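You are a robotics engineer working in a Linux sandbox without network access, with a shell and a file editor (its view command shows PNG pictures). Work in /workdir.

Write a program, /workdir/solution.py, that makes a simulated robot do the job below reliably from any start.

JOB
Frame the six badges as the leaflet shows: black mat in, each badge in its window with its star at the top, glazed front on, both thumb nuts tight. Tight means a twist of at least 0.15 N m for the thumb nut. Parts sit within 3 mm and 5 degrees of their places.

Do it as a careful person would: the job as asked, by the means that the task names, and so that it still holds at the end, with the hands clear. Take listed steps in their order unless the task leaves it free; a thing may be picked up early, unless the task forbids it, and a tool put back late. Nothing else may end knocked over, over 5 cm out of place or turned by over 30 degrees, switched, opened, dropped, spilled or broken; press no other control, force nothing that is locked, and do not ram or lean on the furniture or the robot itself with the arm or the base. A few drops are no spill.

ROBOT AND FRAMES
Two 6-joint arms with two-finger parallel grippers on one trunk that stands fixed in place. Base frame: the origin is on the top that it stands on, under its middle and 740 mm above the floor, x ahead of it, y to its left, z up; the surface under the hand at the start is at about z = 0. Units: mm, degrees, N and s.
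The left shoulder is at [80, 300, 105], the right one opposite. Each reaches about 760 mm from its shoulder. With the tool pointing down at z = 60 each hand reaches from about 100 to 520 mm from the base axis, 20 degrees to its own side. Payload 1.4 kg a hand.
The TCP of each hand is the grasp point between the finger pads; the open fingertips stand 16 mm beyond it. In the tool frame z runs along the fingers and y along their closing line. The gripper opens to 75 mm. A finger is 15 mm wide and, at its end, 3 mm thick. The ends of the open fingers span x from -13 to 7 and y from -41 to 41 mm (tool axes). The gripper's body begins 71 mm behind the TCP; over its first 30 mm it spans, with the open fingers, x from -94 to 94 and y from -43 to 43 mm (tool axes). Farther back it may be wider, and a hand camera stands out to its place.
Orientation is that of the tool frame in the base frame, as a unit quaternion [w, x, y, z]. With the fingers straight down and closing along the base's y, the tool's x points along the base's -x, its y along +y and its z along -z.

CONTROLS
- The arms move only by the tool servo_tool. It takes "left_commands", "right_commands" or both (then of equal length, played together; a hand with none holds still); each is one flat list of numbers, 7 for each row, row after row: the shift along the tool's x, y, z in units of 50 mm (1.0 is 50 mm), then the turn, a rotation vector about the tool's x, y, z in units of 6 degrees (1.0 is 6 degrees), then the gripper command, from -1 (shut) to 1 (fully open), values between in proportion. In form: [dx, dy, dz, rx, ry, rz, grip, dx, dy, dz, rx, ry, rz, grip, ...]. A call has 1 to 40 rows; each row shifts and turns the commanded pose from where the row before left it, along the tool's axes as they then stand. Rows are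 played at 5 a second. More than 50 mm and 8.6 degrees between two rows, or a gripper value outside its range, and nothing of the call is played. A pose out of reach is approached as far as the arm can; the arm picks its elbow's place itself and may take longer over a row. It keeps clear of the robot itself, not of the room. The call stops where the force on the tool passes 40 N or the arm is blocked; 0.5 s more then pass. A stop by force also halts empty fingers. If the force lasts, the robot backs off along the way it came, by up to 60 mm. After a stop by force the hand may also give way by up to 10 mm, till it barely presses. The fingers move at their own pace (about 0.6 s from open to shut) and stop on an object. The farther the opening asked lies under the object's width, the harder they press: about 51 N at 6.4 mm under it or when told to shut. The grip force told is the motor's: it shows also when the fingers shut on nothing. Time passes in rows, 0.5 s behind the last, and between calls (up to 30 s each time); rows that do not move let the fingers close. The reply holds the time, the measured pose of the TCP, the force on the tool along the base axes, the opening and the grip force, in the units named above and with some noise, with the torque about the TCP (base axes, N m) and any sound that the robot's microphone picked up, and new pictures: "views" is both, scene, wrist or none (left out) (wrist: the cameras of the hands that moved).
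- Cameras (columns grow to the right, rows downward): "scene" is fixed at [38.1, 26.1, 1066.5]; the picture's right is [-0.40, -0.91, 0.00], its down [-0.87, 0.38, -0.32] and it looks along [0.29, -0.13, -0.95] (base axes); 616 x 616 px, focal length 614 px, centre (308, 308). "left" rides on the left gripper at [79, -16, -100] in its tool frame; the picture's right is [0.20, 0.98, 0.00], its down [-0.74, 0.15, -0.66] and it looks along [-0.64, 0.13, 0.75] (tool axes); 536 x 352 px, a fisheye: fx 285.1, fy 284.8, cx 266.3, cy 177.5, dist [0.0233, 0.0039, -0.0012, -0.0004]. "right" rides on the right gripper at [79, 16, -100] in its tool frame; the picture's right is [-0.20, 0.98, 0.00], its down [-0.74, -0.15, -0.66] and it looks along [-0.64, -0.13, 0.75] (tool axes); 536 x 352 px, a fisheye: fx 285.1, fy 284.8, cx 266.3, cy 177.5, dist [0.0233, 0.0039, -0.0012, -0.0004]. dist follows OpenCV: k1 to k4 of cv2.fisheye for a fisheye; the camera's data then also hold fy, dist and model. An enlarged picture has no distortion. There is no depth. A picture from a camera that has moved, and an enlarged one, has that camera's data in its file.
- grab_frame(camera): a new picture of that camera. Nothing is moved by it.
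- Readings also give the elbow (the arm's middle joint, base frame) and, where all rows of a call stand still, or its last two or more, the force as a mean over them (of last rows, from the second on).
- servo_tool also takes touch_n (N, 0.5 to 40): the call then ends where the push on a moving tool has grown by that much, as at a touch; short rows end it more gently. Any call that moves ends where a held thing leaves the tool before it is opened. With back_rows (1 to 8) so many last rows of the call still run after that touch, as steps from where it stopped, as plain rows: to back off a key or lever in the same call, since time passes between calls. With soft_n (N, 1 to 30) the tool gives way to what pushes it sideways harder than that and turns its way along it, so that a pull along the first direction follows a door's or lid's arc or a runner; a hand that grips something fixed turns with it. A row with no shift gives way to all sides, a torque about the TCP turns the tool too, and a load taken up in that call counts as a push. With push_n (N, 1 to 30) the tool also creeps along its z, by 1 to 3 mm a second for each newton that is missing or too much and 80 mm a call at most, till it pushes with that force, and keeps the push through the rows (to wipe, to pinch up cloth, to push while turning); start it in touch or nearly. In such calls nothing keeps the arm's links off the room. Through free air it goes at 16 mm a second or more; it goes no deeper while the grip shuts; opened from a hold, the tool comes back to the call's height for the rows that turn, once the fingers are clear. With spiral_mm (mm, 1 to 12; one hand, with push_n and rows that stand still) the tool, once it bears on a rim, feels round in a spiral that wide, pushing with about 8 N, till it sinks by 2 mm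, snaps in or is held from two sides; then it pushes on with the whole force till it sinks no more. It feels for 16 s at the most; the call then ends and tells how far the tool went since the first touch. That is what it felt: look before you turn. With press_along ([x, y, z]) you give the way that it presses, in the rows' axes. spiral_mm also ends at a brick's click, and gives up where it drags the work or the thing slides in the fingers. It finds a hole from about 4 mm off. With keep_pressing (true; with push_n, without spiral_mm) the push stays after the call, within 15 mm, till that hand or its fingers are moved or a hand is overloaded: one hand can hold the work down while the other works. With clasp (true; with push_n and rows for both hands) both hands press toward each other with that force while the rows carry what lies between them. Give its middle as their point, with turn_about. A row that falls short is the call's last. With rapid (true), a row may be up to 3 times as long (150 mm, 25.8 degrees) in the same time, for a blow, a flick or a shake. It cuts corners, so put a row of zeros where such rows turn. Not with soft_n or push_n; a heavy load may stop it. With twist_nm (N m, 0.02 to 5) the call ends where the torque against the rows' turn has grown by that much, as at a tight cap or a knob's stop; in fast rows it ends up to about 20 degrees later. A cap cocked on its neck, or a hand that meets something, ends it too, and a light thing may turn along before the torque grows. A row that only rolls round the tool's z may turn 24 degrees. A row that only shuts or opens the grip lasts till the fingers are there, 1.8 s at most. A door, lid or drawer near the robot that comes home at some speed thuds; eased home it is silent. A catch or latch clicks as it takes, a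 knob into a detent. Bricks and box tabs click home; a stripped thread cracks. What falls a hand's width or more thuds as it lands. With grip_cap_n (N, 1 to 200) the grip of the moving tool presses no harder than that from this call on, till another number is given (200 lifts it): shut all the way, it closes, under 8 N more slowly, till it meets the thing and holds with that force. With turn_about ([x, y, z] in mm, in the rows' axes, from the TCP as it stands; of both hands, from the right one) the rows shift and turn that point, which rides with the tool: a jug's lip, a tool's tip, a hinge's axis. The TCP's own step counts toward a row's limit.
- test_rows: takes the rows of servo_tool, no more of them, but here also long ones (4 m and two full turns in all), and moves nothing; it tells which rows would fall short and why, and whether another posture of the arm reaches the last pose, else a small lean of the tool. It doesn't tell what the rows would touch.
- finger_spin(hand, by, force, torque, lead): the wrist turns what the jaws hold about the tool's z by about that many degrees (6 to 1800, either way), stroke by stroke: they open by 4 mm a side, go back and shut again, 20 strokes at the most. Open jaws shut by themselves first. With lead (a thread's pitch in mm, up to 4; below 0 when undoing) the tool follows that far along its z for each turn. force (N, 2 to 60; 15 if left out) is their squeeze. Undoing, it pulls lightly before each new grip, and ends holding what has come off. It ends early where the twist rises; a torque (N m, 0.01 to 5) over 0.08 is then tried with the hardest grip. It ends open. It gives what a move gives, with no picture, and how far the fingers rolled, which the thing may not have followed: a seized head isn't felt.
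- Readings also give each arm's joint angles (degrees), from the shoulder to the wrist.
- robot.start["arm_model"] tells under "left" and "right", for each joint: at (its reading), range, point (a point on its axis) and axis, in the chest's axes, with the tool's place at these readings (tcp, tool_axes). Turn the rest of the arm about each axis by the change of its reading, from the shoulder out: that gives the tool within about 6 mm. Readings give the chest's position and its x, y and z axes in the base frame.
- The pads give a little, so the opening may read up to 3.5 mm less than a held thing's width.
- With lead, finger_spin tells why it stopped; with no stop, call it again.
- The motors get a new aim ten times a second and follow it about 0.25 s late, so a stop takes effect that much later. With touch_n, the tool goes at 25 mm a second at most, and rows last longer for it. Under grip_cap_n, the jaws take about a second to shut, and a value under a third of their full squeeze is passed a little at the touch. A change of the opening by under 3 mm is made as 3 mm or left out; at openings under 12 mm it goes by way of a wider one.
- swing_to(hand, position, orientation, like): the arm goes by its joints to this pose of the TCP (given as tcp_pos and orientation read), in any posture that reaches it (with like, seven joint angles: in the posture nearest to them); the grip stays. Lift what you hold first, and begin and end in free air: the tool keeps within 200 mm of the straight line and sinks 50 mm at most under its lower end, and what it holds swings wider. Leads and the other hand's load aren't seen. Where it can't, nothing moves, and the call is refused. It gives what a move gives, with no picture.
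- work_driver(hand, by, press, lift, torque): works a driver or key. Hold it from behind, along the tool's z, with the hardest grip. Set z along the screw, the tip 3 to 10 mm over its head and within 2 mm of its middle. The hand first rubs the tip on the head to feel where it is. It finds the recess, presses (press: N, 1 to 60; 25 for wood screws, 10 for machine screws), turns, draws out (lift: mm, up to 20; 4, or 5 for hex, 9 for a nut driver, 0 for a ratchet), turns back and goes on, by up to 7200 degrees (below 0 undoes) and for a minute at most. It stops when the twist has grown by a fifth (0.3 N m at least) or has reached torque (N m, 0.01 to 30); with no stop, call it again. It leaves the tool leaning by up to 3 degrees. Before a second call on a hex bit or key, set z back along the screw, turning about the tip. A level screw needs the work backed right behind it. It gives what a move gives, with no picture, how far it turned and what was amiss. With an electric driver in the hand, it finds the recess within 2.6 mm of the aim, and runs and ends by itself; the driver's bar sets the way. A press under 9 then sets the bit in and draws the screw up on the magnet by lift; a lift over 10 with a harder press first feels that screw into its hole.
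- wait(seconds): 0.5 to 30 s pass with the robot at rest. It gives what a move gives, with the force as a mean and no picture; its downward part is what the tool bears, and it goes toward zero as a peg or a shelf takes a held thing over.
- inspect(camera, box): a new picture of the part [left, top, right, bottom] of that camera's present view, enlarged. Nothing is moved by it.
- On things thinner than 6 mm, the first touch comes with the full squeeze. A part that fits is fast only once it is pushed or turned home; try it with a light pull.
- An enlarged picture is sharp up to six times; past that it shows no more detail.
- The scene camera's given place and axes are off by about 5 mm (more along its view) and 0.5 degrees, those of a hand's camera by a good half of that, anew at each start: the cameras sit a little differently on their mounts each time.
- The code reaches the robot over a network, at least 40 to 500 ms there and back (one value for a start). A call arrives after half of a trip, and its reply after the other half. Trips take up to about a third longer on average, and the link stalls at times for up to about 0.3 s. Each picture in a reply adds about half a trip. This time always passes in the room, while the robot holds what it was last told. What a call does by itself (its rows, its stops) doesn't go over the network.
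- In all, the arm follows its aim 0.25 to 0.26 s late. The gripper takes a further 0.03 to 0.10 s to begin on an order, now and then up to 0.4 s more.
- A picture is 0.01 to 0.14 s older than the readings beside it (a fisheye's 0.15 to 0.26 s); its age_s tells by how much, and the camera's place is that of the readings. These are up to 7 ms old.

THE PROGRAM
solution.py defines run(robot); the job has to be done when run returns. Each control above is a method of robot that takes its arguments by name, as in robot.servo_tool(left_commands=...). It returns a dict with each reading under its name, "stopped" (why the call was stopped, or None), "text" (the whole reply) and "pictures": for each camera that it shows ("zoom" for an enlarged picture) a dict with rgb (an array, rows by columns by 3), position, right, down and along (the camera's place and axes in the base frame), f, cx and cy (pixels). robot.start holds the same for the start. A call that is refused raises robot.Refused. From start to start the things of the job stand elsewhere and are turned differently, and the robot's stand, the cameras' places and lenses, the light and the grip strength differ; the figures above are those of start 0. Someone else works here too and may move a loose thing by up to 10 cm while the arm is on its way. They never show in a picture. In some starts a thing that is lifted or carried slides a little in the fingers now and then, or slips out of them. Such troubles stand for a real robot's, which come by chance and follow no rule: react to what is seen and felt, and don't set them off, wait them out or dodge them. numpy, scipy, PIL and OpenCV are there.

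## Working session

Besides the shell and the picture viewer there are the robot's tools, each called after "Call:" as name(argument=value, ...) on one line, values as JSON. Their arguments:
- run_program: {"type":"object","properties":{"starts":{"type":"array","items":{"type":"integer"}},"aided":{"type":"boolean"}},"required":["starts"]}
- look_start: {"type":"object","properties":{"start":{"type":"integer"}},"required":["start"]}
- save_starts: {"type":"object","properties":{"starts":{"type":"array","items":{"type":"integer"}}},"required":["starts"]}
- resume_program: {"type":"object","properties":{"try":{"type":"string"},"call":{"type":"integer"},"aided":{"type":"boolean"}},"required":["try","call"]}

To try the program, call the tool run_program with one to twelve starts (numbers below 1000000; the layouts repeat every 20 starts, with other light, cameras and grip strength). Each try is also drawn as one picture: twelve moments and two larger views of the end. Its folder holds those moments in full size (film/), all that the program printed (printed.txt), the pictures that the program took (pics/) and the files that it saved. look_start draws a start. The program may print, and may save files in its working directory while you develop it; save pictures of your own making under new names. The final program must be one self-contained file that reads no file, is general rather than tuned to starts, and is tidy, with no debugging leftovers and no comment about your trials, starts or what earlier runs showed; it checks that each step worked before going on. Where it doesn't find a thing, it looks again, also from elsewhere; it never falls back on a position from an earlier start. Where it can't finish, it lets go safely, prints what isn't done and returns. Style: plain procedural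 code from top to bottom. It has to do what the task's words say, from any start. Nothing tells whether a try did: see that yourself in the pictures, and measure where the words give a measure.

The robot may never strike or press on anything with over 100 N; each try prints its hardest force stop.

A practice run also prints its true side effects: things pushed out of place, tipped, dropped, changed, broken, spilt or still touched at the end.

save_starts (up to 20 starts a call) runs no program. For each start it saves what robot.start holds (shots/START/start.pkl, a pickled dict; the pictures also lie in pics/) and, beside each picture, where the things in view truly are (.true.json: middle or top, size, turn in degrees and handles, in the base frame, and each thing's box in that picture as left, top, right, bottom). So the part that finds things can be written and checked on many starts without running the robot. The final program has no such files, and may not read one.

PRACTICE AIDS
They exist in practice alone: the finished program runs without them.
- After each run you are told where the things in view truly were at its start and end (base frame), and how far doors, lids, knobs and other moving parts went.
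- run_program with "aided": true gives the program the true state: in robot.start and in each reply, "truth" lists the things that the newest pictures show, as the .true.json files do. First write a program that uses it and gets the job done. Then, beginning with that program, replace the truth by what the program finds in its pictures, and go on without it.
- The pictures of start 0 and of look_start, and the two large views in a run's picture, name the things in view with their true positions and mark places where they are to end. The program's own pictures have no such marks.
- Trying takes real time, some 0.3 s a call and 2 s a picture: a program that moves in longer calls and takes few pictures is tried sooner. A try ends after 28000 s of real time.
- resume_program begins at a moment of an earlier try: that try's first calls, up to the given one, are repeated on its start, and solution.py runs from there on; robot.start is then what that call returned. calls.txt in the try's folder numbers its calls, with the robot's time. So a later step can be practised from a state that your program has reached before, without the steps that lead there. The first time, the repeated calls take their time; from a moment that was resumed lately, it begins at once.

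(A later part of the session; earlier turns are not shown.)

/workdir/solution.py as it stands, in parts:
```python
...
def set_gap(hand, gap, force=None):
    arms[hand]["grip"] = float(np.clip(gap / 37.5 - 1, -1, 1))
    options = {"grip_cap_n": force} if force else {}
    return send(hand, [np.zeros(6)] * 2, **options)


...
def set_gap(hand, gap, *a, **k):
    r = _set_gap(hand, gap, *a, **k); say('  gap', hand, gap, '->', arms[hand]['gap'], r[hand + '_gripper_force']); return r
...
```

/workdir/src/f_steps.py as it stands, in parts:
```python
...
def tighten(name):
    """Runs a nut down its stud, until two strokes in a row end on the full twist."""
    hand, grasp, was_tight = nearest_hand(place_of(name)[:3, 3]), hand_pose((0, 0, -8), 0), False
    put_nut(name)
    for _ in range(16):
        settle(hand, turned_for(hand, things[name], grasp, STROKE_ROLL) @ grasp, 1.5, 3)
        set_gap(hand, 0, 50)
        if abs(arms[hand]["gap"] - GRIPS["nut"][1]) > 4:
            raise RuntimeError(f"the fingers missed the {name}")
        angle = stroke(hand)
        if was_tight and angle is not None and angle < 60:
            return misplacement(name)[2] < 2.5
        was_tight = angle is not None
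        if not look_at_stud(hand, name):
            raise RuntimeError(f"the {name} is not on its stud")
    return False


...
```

Call:
run_program(starts=[258,151,114,131,119,141], aided=true)

```text
start 258: the program ran to its end; ended at 1472 s after 635 calls; force stops 0; side effects: none; picture: runs/061_start258/film.png
truly, at the start (base frame, mm): window mat middle [459.0, -202.0, 21.0], turned -90.0 degrees; glazed front middle [439.0, 318.0, 27.0], turned -90.0 degrees; red souvenir badge middle [275.0, -202.0, 20.0], turned -55.0 degrees; yellow souvenir badge middle [345.0, -272.0, 20.0], turned -140.0 degrees; green souvenir badge middle [275.0, -132.0, 20.0], turned -70.0 degrees; blue souvenir badge middle [345.0, -132.0, 20.0], turned -115.0 degrees; purple souvenir badge middle [275.0, -272.0, 20.0], turned -30.0 degrees; orange souvenir badge middle [345.0, -202.0, 20.0], turned -130.0 degrees; thumb nut middle [292.0, 275.0, 16.0], turned -90.0 degrees; thumb nut middle [292.0, 355.0, 16.0], turned -90.0 degrees; badge frame work board middle [387.0, 60.0, 10.0], turned -90.0 degrees; shadow box middle [342.0, 60.0, 30.0], turned -90.0 degrees; badge frame leaflet middle [642.0, 60.0, 133.0], turned -90.0 degrees
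truly, at the end (base frame, mm): window mat middle [341.0, 58.0, 17.0], turned -90.0 degrees; glazed front middle [341.0, 57.0, 34.0], turned -90.0 degrees; red souvenir badge middle [372.0, 118.0, 19.0], turned -90.0 degrees; yellow souvenir badge middle [371.0, 57.0, 19.0], turned -90.0 degrees; green souvenir badge middle [371.0, -3.0, 19.0], turned -90.0 degrees; blue souvenir badge middle [310.0, 119.0, 19.0], turned -91.0 degrees; purple souvenir badge middle [310.0, 58.0, 19.0], turned -91.0 degrees; orange souvenir badge middle [310.0, -4.0, 19.0], turned -91.0 degrees; thumb nut middle [341.0, 163.0, 49.0], turned -31.0 degrees; thumb nut middle [341.0, -47.0, 49.0], turned -122.0 degrees; shadow box middle [341.0, 58.0, 30.0], turned -90.0 degrees; badge frame work board middle [387.0, 59.0, 10.0], turned -90.0 degrees
Trouble: a move was stopped: stopped in row 17 (right hand): the held thing left the tool; the commanded pose is now the measured one.
E[hand], 100)), yaw_of(things["box"]) - 90 * SIDE[hand]))
    ~~~~~~^^^^^^^^^^^^^^^^^^^^^^^^^^^^^^^^^^^^^^^^^^^^^^^^^^^^^^^^^^^^^^^^^^^^^^^^^^^^^^^^^^^^^^^^^^^^^^^^^^^^^^^^^^^^
  File "solution.py", line 288, in travel
    park(OTHER[hand])
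    ~~~~^^^^^^^^^^^^^
  File "solution.py", line 328, in park
    go_over(hand, hand_pose((270, SIDE[hand] * 390, 100), SIDE[hand] * 15))
    ~~~~~~~^^^^^^^^^^^^^^^^^^^^^^^^^^^^^^^^^^^^^^^^^^^^^^^^^^^^^^^^^^^^^^^^
  File "solution.py", line 310, in go_over
    raise RuntimeError(f"the {hand} hand did not arrive")
RuntimeError: the right hand did not arrive

start 151: the program ran to its end; ended at 1718 s after 675 calls; force stops 0; side effects: none; picture: runs/061_start151/film.png
truly, at the start (base frame, mm): window mat middle [409.0, -202.0, 21.0], turned -90.0 degrees; glazed front middle [389.0, 318.0, 27.0], turned -90.0 degrees; red souvenir badge middle [225.0, -202.0, 20.0], turned -55.0 degrees; yellow souvenir badge middle [295.0, -272.0, 20.0], turned -140.0 degrees; green souvenir badge middle [225.0, -132.0, 20.0], turned -70.0 degrees; blue souvenir badge middle [295.0, -132.0, 20.0], turned -115.0 degrees; purple souvenir badge middle [225.0, -272.0, 20.0], turned -30.0 degrees; orange souvenir badge middle [295.0, -202.0, 20.0], turned -130.0 degrees; thumb nut middle [242.0, 275.0, 16.0], turned -90.0 degrees; thumb nut middle [242.0, 355.0, 16.0], turned -90.0 degrees; badge frame work board middle [337.0, 60.0, 10.0], turned -90.0 degrees; shadow box middle [292.0, 60.0, 30.0], turned -90.0 degrees; badge frame leaflet middle [592.0, 60.0, 133.0], turned -90.0 degrees
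truly, at the end (base frame, mm): window mat middle [292.0, 61.0, 17.0], turned -91.0 degrees; glazed front middle [292.0, 61.0, 34.0], turned -91.0 degrees; red souvenir badge middle [324.0, 122.0, 19.0], turned -87.0 degrees; yellow souvenir badge middle [323.0, 61.0, 19.0], turned -94.0 degrees; green souvenir badge middle [323.0, 1.0, 19.0], turned -91.0 degrees; blue souvenir badge middle [262.0, 122.0, 19.0], turned -91.0 degrees; purple souvenir badge middle [261.0, 60.0, 19.0], turned -91.0 degrees; orange souvenir badge middle [261.0, 0.0, 19.0], turned -92.0 degrees; thumb nut middle [293.0, 165.0, 49.0], turned -40.0 degrees; thumb nut middle [290.0, -45.0, 49.0], turned -141.0 degrees; shadow box middle [292.0, 60.0, 30.0], turned -91.0 degrees; badge frame work board middle [337.0, 60.0, 10.0], turned -90.0 degrees
Trouble: a move was stopped: stopped in row 7 (left hand): the held thing left the tool; the commanded pose is now the measured one.
The badges are framed.

start 114: the program ran to its end; ended at 1415 s after 657 calls; force stops 0; side effects: none; picture: runs/061_start114/film.png
truly, at the start (base frame, mm): window mat middle [459.0, -202.0, 21.0], turned -90.0 degrees; glazed front middle [439.0, 318.0, 27.0], turned -90.0 degrees; red souvenir badge middle [275.0, -202.0, 20.0], turned -55.0 degrees; yellow souvenir badge middle [345.0, -272.0, 20.0], turned -140.0 degrees; green souvenir badge middle [275.0, -132.0, 20.0], turned -70.0 degrees; blue souvenir badge middle [345.0, -132.0, 20.0], turned -115.0 degrees; purple souvenir badge middle [275.0, -272.0, 20.0], turned -30.0 degrees; orange souvenir badge middle [345.0, -202.0, 20.0], turned -130.0 degrees; thumb nut middle [292.0, 275.0, 16.0], turned -90.0 degrees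; thumb nut middle [292.0, 355.0, 16.0], turned -90.0 degrees; badge frame work board middle [387.0, 60.0, 10.0], turned -90.0 degrees; shadow box middle [342.0, 60.0, 30.0], turned -90.0 degrees; badge frame leaflet middle [642.0, 60.0, 133.0], turned -90.0 degrees
truly, at the end (base frame, mm): window mat middle [340.0, 58.0, 17.0], turned -90.0 degrees; glazed front middle [340.0, 58.0, 34.0], turned -91.0 degrees; red souvenir badge middle [372.0, 119.0, 19.0], turned -90.0 degrees; yellow souvenir badge middle [371.0, 58.0, 19.0], turned -90.0 degrees; green souvenir badge middle [371.0, -4.0, 19.0], turned -90.0 degrees; blue souvenir badge middle [309.0, 120.0, 19.0], turned -90.0 degrees; purple souvenir badge middle [310.0, 58.0, 19.0], turned -92.0 degrees; orange souvenir badge middle [310.0, -3.0, 19.0], turned -92.0 degrees; thumb nut middle [340.0, -47.0, 49.0], turned -90.0 degrees; thumb nut middle [341.0, 163.0, 49.0], turned -63.0 degrees; shadow box middle [341.0, 58.0, 30.0], turned -90.0 degrees; badge frame work board middle [386.0, 58.0, 10.0], turned -90.0 degrees
The badges are framed.

start 131: the program ran to its end; ended at 1326 s after 580 calls; force stops 0; side effects: none; picture: runs/061_start131/film.png
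truly, at the start (base frame, mm): window mat middle [409.0, -202.0, 21.0], turned -90.0 degrees; glazed front middle [389.0, 318.0, 27.0], turned -90.0 degrees; red souvenir badge middle [225.0, -202.0, 20.0], turned -55.0 degrees; yellow souvenir badge middle [295.0, -272.0, 20.0], turned -140.0 degrees; green souvenir badge middle [225.0, -132.0, 20.0], turned -70.0 degrees; blue souvenir badge middle [295.0, -132.0, 20.0], turned -115.0 degrees; purple souvenir badge middle [225.0, -272.0, 20.0], turned -30.0 degrees; orange souvenir badge middle [295.0, -202.0, 20.0], turned -130.0 degrees; thumb nut middle [242.0, 275.0, 16.0], turned -90.0 degrees; thumb nut middle [242.0, 355.0, 16.0], turned -90.0 degrees; badge frame work board middle [337.0, 60.0, 10.0], turned -90.0 degrees; shadow box middle [292.0, 60.0, 30.0], turned -90.0 degrees; badge frame leaflet middle [592.0, 60.0, 133.0], turned -90.0 degrees
truly, at the end (base frame, mm): window mat middle [292.0, 60.0, 17.0], turned -91.0 degrees; glazed front middle [292.0, 61.0, 34.0], turned -91.0 degrees; red souvenir badge middle [323.0, 121.0, 19.0], turned -91.0 degrees; green souvenir badge middle [321.0, -1.0, 19.0], turned -89.0 degrees; blue souvenir badge middle [261.0, 123.0, 19.0], turned -91.0 degrees; purple souvenir badge middle [260.0, 61.0, 19.0], turned -91.0 degrees; orange souvenir badge middle [260.0, -1.0, 19.0], turned -92.0 degrees; thumb nut middle [290.0, -45.0, 49.0], turned -97.0 degrees; thumb nut middle [293.0, 165.0, 49.0], turned -58.0 degrees; shadow box middle [292.0, 60.0, 30.0], turned -91.0 degrees; badge frame work board middle [337.0, 60.0, 10.0], turned -90.0 degrees
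The badges are framed.

start 119: the program ran to its end; ended at 1491 s after 696 calls; force stops 0; side effects: none; picture: runs/061_start119/film.png
truly, at the start (base frame, mm): window mat middle [459.0, -202.0, 21.0], turned -90.0 degrees; glazed front middle [439.0, 318.0, 27.0], turned -90.0 degrees; red souvenir badge middle [275.0, -202.0, 20.0], turned -55.0 degrees; yellow souvenir badge middle [345.0, -272.0, 20.0], turned -140.0 degrees; green souvenir badge middle [275.0, -132.0, 20.0], turned -70.0 degrees; blue souvenir badge middle [345.0, -132.0, 20.0], turned -115.0 degrees; purple souvenir badge middle [275.0, -272.0, 20.0], turned -30.0 degrees; orange souvenir badge middle [345.0, -202.0, 20.0], turned -130.0 degrees; thumb nut middle [292.0, 275.0, 16.0], turned -90.0 degrees; thumb nut middle [292.0, 355.0, 16.0], turned -90.0 degrees; badge frame work board middle [387.0, 60.0, 10.0], turned -90.0 degrees; shadow box middle [342.0, 60.0, 30.0], turned -90.0 degrees; badge frame leaflet middle [642.0, 60.0, 133.0], turned -90.0 degrees
truly, at the end (base frame, mm): window mat middle [341.0, 59.0, 17.0], turned -91.0 degrees; glazed front middle [342.0, 59.0, 34.0], turned -90.0 degrees; red souvenir badge middle [372.0, 119.0, 19.0], turned -90.0 degrees; yellow souvenir badge middle [372.0, 58.0, 19.0], turned -90.0 degrees; green souvenir badge middle [371.0, -3.0, 19.0], turned -91.0 degrees; blue souvenir badge middle [310.0, 120.0, 19.0], turned -92.0 degrees; purple souvenir badge middle [310.0, 59.0, 19.0], turned -91.0 degrees; orange souvenir badge middle [310.0, -2.0, 19.0], turned -91.0 degrees; thumb nut middle [342.0, 163.0, 49.0], turned -35.0 degrees; thumb nut middle [341.0, -47.0, 49.0], turned -122.0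 degrees; shadow box middle [341.0, 58.0, 30.0], turned -90.0 degrees; badge frame work board middle [387.0, 59.0, 10.0], turned -90.0 degrees
Trouble: something is in the way of the right hand.
The badges are framed.

start 141: the program ran to its end; ended at 1557 s after 608 calls; force stops 0; side effects: none; picture: runs/061_start141/film.png
truly, at the start (base frame, mm): window mat middle [409.0, -252.0, 21.0], turned -90.0 degrees; glazed front middle [389.0, 268.0, 27.0], turned -90.0 degrees; red souvenir badge middle [225.0, -252.0, 20.0], turned -55.0 degrees; yellow souvenir badge middle [295.0, -322.0, 20.0], turned -140.0 degrees; green souvenir badge middle [225.0, -182.0, 20.0], turned -70.0 degrees; blue souvenir badge middle [295.0, -182.0, 20.0], turned -115.0 degrees; purple souvenir badge middle [225.0, -322.0, 20.0], turned -30.0 degrees; orange souvenir badge middle [295.0, -252.0, 20.0], turned -130.0 degrees; thumb nut middle [242.0, 225.0, 16.0], turned -90.0 degrees; thumb nut middle [242.0, 305.0, 16.0], turned -90.0 degrees; badge frame work board middle [337.0, 10.0, 10.0], turned -90.0 degrees; shadow box middle [292.0, 10.0, 30.0], turned -90.0 degrees; badge frame leaflet middle [597.0, 37.0, 133.0], turned -91.0 degrees
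truly, at the end (base frame, mm): window mat middle [292.0, 9.0, 17.0], turned -91.0 degrees; glazed front middle [292.0, 9.0, 34.0], turned -90.0 degrees; red souvenir badge middle [323.0, 70.0, 19.0], turned -91.0 degrees; yellow souvenir badge middle [322.0, 9.0, 19.0], turned -91.0 degrees; green souvenir badge middle [321.0, -53.0, 19.0], turned -91.0 degrees; blue souvenir badge middle [261.0, 71.0, 19.0], turned -91.0 degrees; purple souvenir badge middle [260.0, 10.0, 19.0], turned -91.0 degrees; orange souvenir badge middle [259.0, -51.0, 19.0], turned -91.0 degrees; thumb nut middle [291.0, -96.0, 49.0], turned -96.0 degrees; thumb nut middle [294.0, 114.0, 49.0], turned -59.0 degrees; shadow box middle [292.0, 9.0, 30.0], turned -91.0 degrees; badge frame work board middle [337.0, 9.0, 10.0], turned -90.0 degrees
Trouble: a move was stopped: stopped in row 1 (left hand): the held thing left the tool; the commanded pose is now the measured one.
The badges are framed.
```

```bash
cd /workdir; for s in 258 151 114 131 119 141; do echo "== $s"; grep "screw\|stroke\|over \|OVERT\|sound\|crack\|crooked" runs/061_start$s/log.txt | sed 's/^\[[^]]*\] *//' | awk '/^screw/{printf "%s>%s(%s) ", $4,$6,$8; next} /^stroke/{ if($3!="None") printf "[%d] ", $3; next} /^OVERT/{printf "\n%s %s: ",$1,$2; next} /^over/{printf "%s:%s>%s g%s  ",$3,$5,$7,$9; next} {print}'; echo; grep '!!' runs/061_start$s/log.txt | grep -v "torque grew" | cut -c1-200; done
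```

```text
== 258
-0.02>0.08(49.3) -0.05>0.07(50.0) 0.02>0.09(48.5) -0.04>0.1(46.9) -0.06>0.05(49.2) -0.04>0.07(49.3) -0.03>0.06(48.6) -0.01>0.07(48.8) -0.06>0.09(47.3) -0.01>-0.16(45.8) [174] 0.05>-0.1(49.4) [1] 0.07>0.07(48.7) 0.03>0.1(48.4) 0.1>0.07(46.7) 0.08>0.11(46.6) 0.01>0.09(45.6) 0.01>0.06(46.5) 0.08>0.06(46.6) 0.06>0.09(46.2) 0.01>0.06(47.5) 0.01>0.35(45.4) 0.02>-0.2(48.4) [11] 0.06>0.05(45.0) [14] 
OVERTIGHTEN left: 92:-0.02>0.56 g22.6  66:0.56>0.35 g21.8  43:0.35>0.3 g22.6  20:0.3>0.55 g22.4  -6:0.55>0.27 g22.1  -29:0.27>0.3 g22.6  
OVERTIGHTEN right: 92:0.06>0.57 g21.8  68:0.57>0.32 g22.9  45:0.32>0.65 g22.1  17:0.65>-0.09 g0.0  -5:-0.09>0.07 g0.0  -29:0.07>0.06 g0.0  
[ 60  142s] !! servo_tool {} | stopped in row 17 (right hand): the held thing left the tool; the commanded pose is now the measured one gaps 74.9 0.0
[629 1461s] !! servo_tool {} | stopped in row 4 (right hand): the held thing left the tool; the commanded pose is now the measured one gaps 43.7 0.0
== 151
-0.02>0.05(54.0) 0.0>0.08(54.0) -0.04>0.07(53.9) -0.06>0.11(54.4) -0.04>0.09(54.2) -0.06>0.08(54.0) -0.05>0.06(54.0) 0.02>0.08(54.2) -0.08>0.08(54.4) -0.09>-0.29(54.2) [175] 0.0>-0.14(54.0) [1] 0.09>0.06(54.0) 0.04>0.1(53.9) 0.03>0.03(54.0) 0.03>0.1(54.1) 0.05>0.07(53.9) 0.01>0.1(53.9) 0.09>0.06(53.7) 0.07>0.08(54.0) 0.05>0.04(53.8) 0.08>-0.22(53.9) [143] 0.1>-0.36(53.8) [3] 
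OVERTIGHTEN left: 93:-0.04>0.62 g22.4  66:0.62>0.16 g22.0  43:0.16>0.32 g22.8  21:0.32>0.67 g22.0  -5:0.67>0.37 g21.2  -27:0.37>-0.07 g0.0  
OVERTIGHTEN right: 93:0.03>0.62 g22.4  65:0.62>0.24 g22.0  43:0.24>0.31 g22.8  21:0.31>0.64 g22.0  -6:0.64>0.17 g22.0  -28:0.17>0.42 g22.8  crooked []

[309  738s] !! servo_tool {} | stopped in row 7 (left hand): the held thing left the tool; the commanded pose is now the measured one gaps 0.0 48.8
[647 1656s] !! servo_tool {} | stopped in row 4 (left hand): the held thing left the tool; the commanded pose is now the measured one gaps 0.0 44.0
== 114
-0.02>0.07(55.0) -0.02>0.06(55.2) -0.05>0.08(55.0) -0.05>0.07(54.9) -0.05>0.08(54.8) 0.01>0.01(54.5) 0.02>0.07(55.4) -0.08>0.07(54.9) -0.03>0.08(54.7) -0.05>-0.15(55.0) [160] -0.02>-0.16(54.9) [20] 0.03>0.06(54.6) 0.02>0.04(54.7) 0.0>0.02(55.2) -0.02>0.08(55.1) 0.07>0.02(54.7) 0.05>0.06(55.2) 0.05>0.07(55.3) -0.03>0.05(55.2) -0.01>0.02(53.3) 0.0>-0.27(54.9) [168] 0.08>-0.11(55.0) [14] 
OVERTIGHTEN left: 90:-0.03>0.2 g21.8  69:0.2>0.73 g22.2  42:0.73>0.15 g22.2  20:0.15>0.5 g22.6  -4:0.5>0.64 g21.8  -30:0.64>0.18 g22.2  
OVERTIGHTEN right: 93:0.01>0.52 g21.8  70:0.52>0.58 g22.6  45:0.58>0.47 g21.8  20:0.47>0.26 g19.5  2:0.26>-0.05 g0.0  -20:-0.05>0.02 g0.0  crooked []

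[643 1392s] !! servo_tool {} | stopped in row 3 (right hand): the held thing left the tool; the commanded pose is now the measured one gaps 44.5 0.0
== 131
-0.05>0.03(54.4) -0.08>0.08(53.8) -0.07>0.07(53.9) -0.1>0.06(53.7) 0.0>0.08(54.0) -0.1>0.08(54.0) -0.03>0.1(53.8) -0.04>0.1(54.1) -0.03>0.05(53.9) -0.11>-0.08(53.9) [165] -0.03>-0.12(54.2) [13] 0.03>0.08(53.8) 0.08>0.07(54.1) 0.07>0.1(54.3) 0.07>0.04(53.9) 0.08>0.1(54.0) 0.02>0.07(53.7) 0.03>0.07(54.0) 0.04>0.09(54.4) 0.03>0.09(54.2) 0.06>-0.19(54.2) [177] 0.07>-0.21(54.4) [1] 
OVERTIGHTEN left: 92:-0.09>0.56 g21.8  68:0.56>0.62 g22.4  43:0.62>0.51 g21.8  19:0.51>0.31 g22.8  -3:0.31>0.67 g22.4  -30:0.67>0.38 g21.8  
OVERTIGHTEN right: 92:0.05>0.4 g22.8  69:0.4>0.74 g22.1  42:0.74>0.24 g22.4  21:0.24>0.56 g22.8  -3:0.56>0.64 g21.8  -29:0.64>0.26 g22.4  crooked []

== 119
-0.09>0.05(53.8) -0.05>0.07(53.3) -0.01>0.06(54.2) -0.06>0.08(53.9) -0.03>0.05(54.0) -0.07>0.05(53.8) -0.01>0.04(54.4) 0.0>0.03(53.6) -0.07>0.06(53.5) -0.04>-0.14(53.4) [171] -0.09>-0.14(54.1) [2] 0.01>0.05(54.1) 0.03>0.05(54.2) -0.01>0.06(54.2) 0.0>0.04(54.2) 0.05>0.06(53.9) 0.07>0.02(54.0) 0.05>0.1(53.6) 0.03>0.08(54.0) 0.06>0.07(52.3) 0.07>-0.25(54.1) [174] 0.05>-0.5(53.7) [9] 
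OVERTIGHTEN left: 92:0.02>0.69 g22.4  67:0.69>0.23 g22.1  44:0.23>0.4 g22.8  22:0.4>0.8 g22.1  -6:0.8>0.17 g22.1  -27:0.17>0.45 g22.8  
OVERTIGHTEN right: 92:0.03>0.66 g22.1  67:0.66>0.34 g22.8  45:0.34>0.68 g22.1  19:0.68>0.39 g21.4  0:0.39>-0.06 g0.0  -21:-0.06>0.06 g0.0  crooked []

[577 1212s] !! servo_tool {} | right hand out of reach, approached as far as the arm can: row 1 (row 1: the arm can't take that pose from this posture; short by 0.0 mm and 3.0 degrees) gaps 44.2 43.9
[606 1296s] !! servo_tool {} | right hand out of reach, approached as far as the arm can: row 1 (row 1: the arm can't take that pose from this posture; short by 0.0 mm and 3.0 degrees) gaps 44.2 43.5
[614 1319s] !! servo_tool {} | right hand out of reach, approached as far as the arm can: row 1 (row 1: the arm can't take that pose from this posture; short by 0.0 mm and 3.0 degrees) gaps 44.2 43.9
[622 1341s] !! servo_tool {} | right hand out of reach, approached as far as the arm can: row 1 (row 1: the arm can't take that pose from this posture; short by 0.0 mm and 3.0 degrees) gaps 44.2 43.9
[682 1468s] !! servo_tool {} | stopped in row 3 (right hand): the held thing left the tool; the commanded pose is now the measured one gaps 43.9 0.0
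== 141
-0.09>0.07(54.4) -0.05>0.05(54.3) -0.01>0.08(54.1) -0.08>0.03(53.8) -0.08>0.07(53.6) -0.04>0.04(54.5) -0.05>0.07(53.7) -0.07>0.1(53.8) -0.05>0.09(53.9) -0.05>-0.27(54.3) [159] -0.02>-0.26(54.2) [1] 0.06>0.05(54.4) 0.0>0.05(54.3) 0.08>0.04(54.4) 0.03>0.04(54.0) 0.05>0.04(53.2) 0.04>0.11(53.8) 0.05>0.06(54.0) 0.06>0.02(53.8) 0.08>0.07(53.8) 0.03>-0.24(54.4) [166] 0.09>-0.05(49.3) [14] 
OVERTIGHTEN left: 93:-0.1>0.73 g22.1  67:0.73>0.23 g22.4  44:0.23>0.54 g22.7  19:0.54>0.56 g21.8  -5:0.56>0.28 g22.7  -27:0.28>0.63 g22.7  
OVERTIGHTEN right: 92:0.06>0.53 g21.8  69:0.53>0.59 g22.7  43:0.59>0.44 g21.8  19:0.44>0.32 g22.7  -2:0.32>0.66 g22.4  -30:0.66>0.29 g21.8  crooked []

[228  552s] !! servo_tool {} | stopped in row 1 (left hand): the held thing left the tool; the commanded pose is now the measured one gaps 0.0 48.7
[596 1531s] !! servo_tool {} | right hand out of reach, approached as far as the arm can: row 1 (row 1: the arm can't take that pose from this posture; short by 0.0 mm and 4.0 degrees) gaps 43.7 43.7
```

```bash
cd /workdir; grep -n "misplacement \(red\|yellow\)\|> look_through\|OVERT\|STEP" runs/061_start151/log.txt | tail -32 | cut -c1-150; echo; grep -n "XX" -B16 -A3 runs/061_start119/log.txt | cut -c1-190
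```

```text
102:[100  245s] STEP put_badge_green True
124:[125  304s]   misplacement yellow -> [-0.6   0.36 -0.55 -0.31  0.08  0.06]
125:[125  304s] STEP put_badge_yellow True
145:[149  362s]   misplacement red -> [-0.34  0.69 -0.29  3.79  0.41 -0.08]
168:[169  407s]   misplacement red -> [ 0.19 -0.3   1.4  -0.01 -0.42  0.03]
169:[169  407s] STEP put_badge_red True
190:[188  449s] STEP put_badge_orange True
211:[207  494s] STEP put_badge_purple True
234:[228  540s] STEP put_badge_blue True
270:[260  621s]   misplacement yellow -> [ 1.08 -2.02  0.29 -0.04 -0.04 -5.1 ]
290:[282  676s]   misplacement yellow -> [-1.87 -0.12 -1.2  -0.63 -0.05 -1.31]
302:[291  694s]   misplacement yellow -> [-0.14 -0.58  0.34 -0.03 -0.01 -1.77]
304:[292  694s]   misplacement red -> [ 1.39 -1.54  0.17 -0.06 -0.05  0.43]
311:[295  694s] STEP survey_badges True
376:[343  810s] STEP put_front True
420:[383  891s] STEP put_nut_left_nut True
486:[447 1044s] STEP put_nut_right_nut True
488:[447 1044s] > look_through_glass 4
492:[453 1061s]   misplacement yellow -> [ 0.09 -0.89 -0.6   0.08  0.82 -1.76]
493:[454 1061s]   misplacement red -> [ 1.44 -1.46 -0.58  0.16  0.81  0.47]
497:[457 1061s] STEP look_through_glass_4 True
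582:[540 1335s] STEP tighten_left_nut True
667:[624 1607s] STEP tighten_right_nut True
669:[624 1607s] > look_through_glass 5
673:[630 1622s]   misplacement yellow -> [ 0.06 -0.86 -0.62  0.23  0.91 -1.91]
674:[631 1622s]   misplacement red -> [ 1.33 -1.39 -0.08  0.27  0.87  0.43]
678:[634 1622s] STEP look_through_glass_5 True
683:[638 1636s] OVERTIGHTEN left nut
699:[652 1669s] OVERTIGHTEN right nut
709:[663 1693s] > look_through_glass 5
715:[669 1704s]   misplacement yellow -> [ 0.63 -1.13 -0.91 -0.48 -1.51 -3.44]
716:[670 1704s]   misplacement red -> [ 1.62 -1.45 -1.19 -0.56 -1.45  3.47]

211-[209  427s]   choose_grasp blue [300.77 107.74  20.68  -0.07  -0.09   1.6 ] .. -> right [  -0.      0.     10.3   127.28 -127.28  135.  ]
212-[209  427s] > pick_up right blue [  -0.      0.     10.3   127.28 -127.28  135.  ]
213-[210  430s]   gap right 57 -> 56.8 0.0
214-[212  434s]   spot 52 blue True [ 343.05 -143.91   22.52    0.21    0.3   -23.44]
215-[214  440s]   settle right [ 343.1  -143.95   43.66   66.06 -167.22  111.56] 1.0 2 -> [-0.39 -0.69 -0.69  0.07 -0.1  -0.08]
216-[215  440s]   fit [53] badge [ 341.65 -144.81   22.25   -0.01    0.36  -23.24] d [-1.4  -0.9  -0.27 -0.22  0.05  0.21] q 1.00
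217-[217  446s]   settle right [ 341.72 -144.81   43.39   66.62 -166.86  111.76] 1.0 2 -> [-1.62  0.47  0.83  0.17  0.03  0.23]
218-[218  446s]   fit [54] badge [ 341.32 -144.45   22.14   -0.2     0.35  -23.13] d [-0.34  0.36 -0.11 -0.18 -0.    0.1 ] q 1.00
219-[220  451s]   settle right [ 341.38 -144.41   43.28   66.89 -166.68  111.87] 1.0 2 -> [-0.06  1.11  0.75  0.15 -0.36 -0.02]
220-[221  451s]   fit [55] badge [ 341.49 -144.71   22.07   -0.22    0.39  -23.1 ] d [ 0.18 -0.26 -0.07 -0.03  0.03  0.03] q 1.00
221-[222  453s]   sink right 42.5->32.4 err [-0.48  1.2   0.78 -0.06 -0.1   0.  ] F [ 0.1 -0.3  2. ]
222-[223  455s]   gap right 0 -> 42.5 20.9
223-[224  456s]   sink right 32.8->46.4 err [ 0.48  0.17  2.35 -0.03  0.16 -0.  ] F [ 0.7 -0.1 -3.1]
224-[227  466s]   settle right [ 300.67  107.87   48.37  130.08 -124.21  136.32] 2.0 3 22 -> [-0.03  0.04 -0.29 -0.07  0.   -0.01]
225-[228  466s]   fit [56] badge [300.7  107.7   38.2    0.12  -0.13   1.52] d [-0.1  -0.01  0.22  0.12 -0.04 -0.09] q 1.00
226-[228  466s]   fit [56] window [300.82 108.63  17.86  -0.05  -0.07   1.6 ] d [ 0.05  0.88  2.18  0.02  0.03 -0.  ] q 1.00
227:[231  473s] XX settle something is in the way of the right hand
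228-[231  473s] == checkpoint mishap1 real 377
229-[232  475s] > set_down right [ 341.49 -144.71   22.07   -0.22    0.39  -23.1 ]
230-[234  482s]   settle right [ 341.65 -144.55   44.54   66.36 -166.56  111.72] 2.0 3 22 -> [-0.44  1.94 -0.7  -0.18 -0.26  0.  ]
```

```bash
cd /workdir && python3 - <<'E'
s=open('src/f_steps.py').read()
s=s.replace("        set_gap(hand, 0, 50)\n","        set_gap(hand, 0, 50)  # so firm that the fingers do not slide round the tight nut\n")
open('src/f_steps.py','w').write(s)
E
cat src/[a-z]_*.py > solution.py && python3 -m py_compile solution.py && python3 dev/lint.py solution.py; awk 'length>120' solution.py | wc -l; diff solution.py tmp/final_060.py; grep -n -i "open(\|pickle\|truth\|trial\|earlier\|debug\|import " solution.py; cp solution.py tmp/final_062.py; rm -rf tmp/src_062; cp -r src tmp/src_062; sed -n 1,62p solution.py
```

```text
unused top: ['run']
misfits unused [] undefined ['hand', 'views', 'tips', 'arm', 'usual'] shadows []
0
1606c1606
<         set_gap(hand, 0, 50)  # so firm that the fingers do not slide round the tight nut
---
>         set_gap(hand, 0, 40)
6:import cv2
7:import numpy as np
8:from scipy.optimize import least_squares
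9:from scipy.spatial.transform import Rotation
"""Frames six badges in the shadow box: mat, badges, glazed front, two thumb nuts.

Units are mm and degrees. A pose is a 4 x 4 matrix in the base frame. A thing's own
frame lies in the middle of its top face, with z up and x toward the top of the picture.
"""
import cv2
import numpy as np
from scipy.optimize import least_squares
from scipy.spatial.transform import Rotation

# The leaflet: the badges in the order of its steps, each with its window's place in the mat.
WINDOWS = {"green": (31, -61), "yellow": (31, 0), "red": (31, 61),
           "orange": (-31, -61), "purple": (-31, 0), "blue": (-31, 61)}
HUES = {"red": 358, "orange": 24, "yellow": 45, "green": 141, "blue": 220, "purple": 273}

# The kit.
FRAME_OUTER, FRAME_INNER, MAT_HALF = (85, 115), (65, 95), (64, 94)
BOX_TOP, BOX_DEPTH, CHAMFER = 27.0, 13.0, 1.5
STUD_Y, STUD_HEIGHT, STUD_RADIUS, PITCH = 105.0, 23.0, 3.0, 1.0
STUDS = {"left nut": (0, STUD_Y), "right nut": (0, -STUD_Y)}
WINDOW_RADIUS, BADGE_RADIUS = 23.0, 22.0
NUT_RADIUS, NUT_GRIP, COLLAR_RADIUS, BORE_RADIUS = 11.72, 9.4, 7.0, 3.2
RING_RADII, STAR_OFFSET, STAR_RADII = (17.4, 18.4), 7.2, (7.4, 2.8)
THICKNESS = {"box": 18.0, "front": 15.0, "mat": 3.0, "badge": 8.0, "nut": 14.0}
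SIZES = {"box": 115, "front": 115, "mat": 94, "badge": 22, "nut": 12}  # from the middle to the end

# The robot.
SIDE, OTHER = {"left": 1, "right": -1}, {"left": "right", "right": "left"}
JOINTS = [0, 1, 3, 4, 5, 6]
FRICTION = np.array([0.5, 0.15, 1.2, 1.2, 1.1, 1.0])  # about how far each joint trails its aim
FRICTION_PER_MM = np.array([0, 0.0043, 0, 0, 0, 0])  # the shoulder's grows with the reach
SAG = np.array([0, 0, 0.35, 0, 0, 0])
FINGERTIP, TRUNK_RADIUS = 16.0, 80.0
ROOMY = np.array([2, 2, 11, 7, 2, 2])  # how far the joints keep from their ends where the hand may as well lean
STRETCHED = 35.0  # with the elbow straighter than this, the hand cannot be placed exactly
UNCALIBRATED, CALIBRATED = (30, 30, 15, 4, 4, 6), (20, 20, 6, 1.5, 1.5, 6)  # how far off a first guess may be
# For each kind of thing: the opening with which to come down, its width in the grip, and the squeeze.
GRIPS = {"mat": (36, 18, 25), "badge": (57, 44, 25), "front": (40, 20, 50), "nut": (40, 24, 25)}
HOVER = {"mat": 18, "badge": 17, "front": 30, "nut": 37}  # how far above its place a thing is lined up
BOARD_END = 205.0  # from the middle of the box; beyond it stands the leaflet, with pictures of all the parts
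CLEAR_HEIGHT = 71.0  # above the studs and their nuts, the highest things on the board
STROKE_ROLL = 112.0  # a stroke on a nut goes from this roll of the tool to its opposite
NUDGES = [(0, 0), (0, 0), (0, 1.2), (0, -1.2), (1.2, 0), (-1.2, 0), (0, 0)]  # aims in turn at a stud
ASKEW = 15.0  # a badge or nut that leans more than this is first set upright
TWIST = 0.3  # N m; twice what the nuts need

robot = None
arms = {}
things = {}  # name -> the pose in which it was last seen
homes = {}  # name -> the pose from which it was first taken
seats = {}  # badge -> its measured pose in the box's frame
crooked = []  # the badges that did not show upright through the glass
approaches = []  # (name, the tool's yaw) of each try to pick a thing up


# ---------------------------------------------------------------- poses

def pose(position=(0, 0, 0), turn=(0, 0, 0)):
    result = np.eye(4)
    result[:3, :3] = cv2.Rodrigues(np.radians(np.array(turn, float)))[0]
    result[:3, 3] = position
    return result
```

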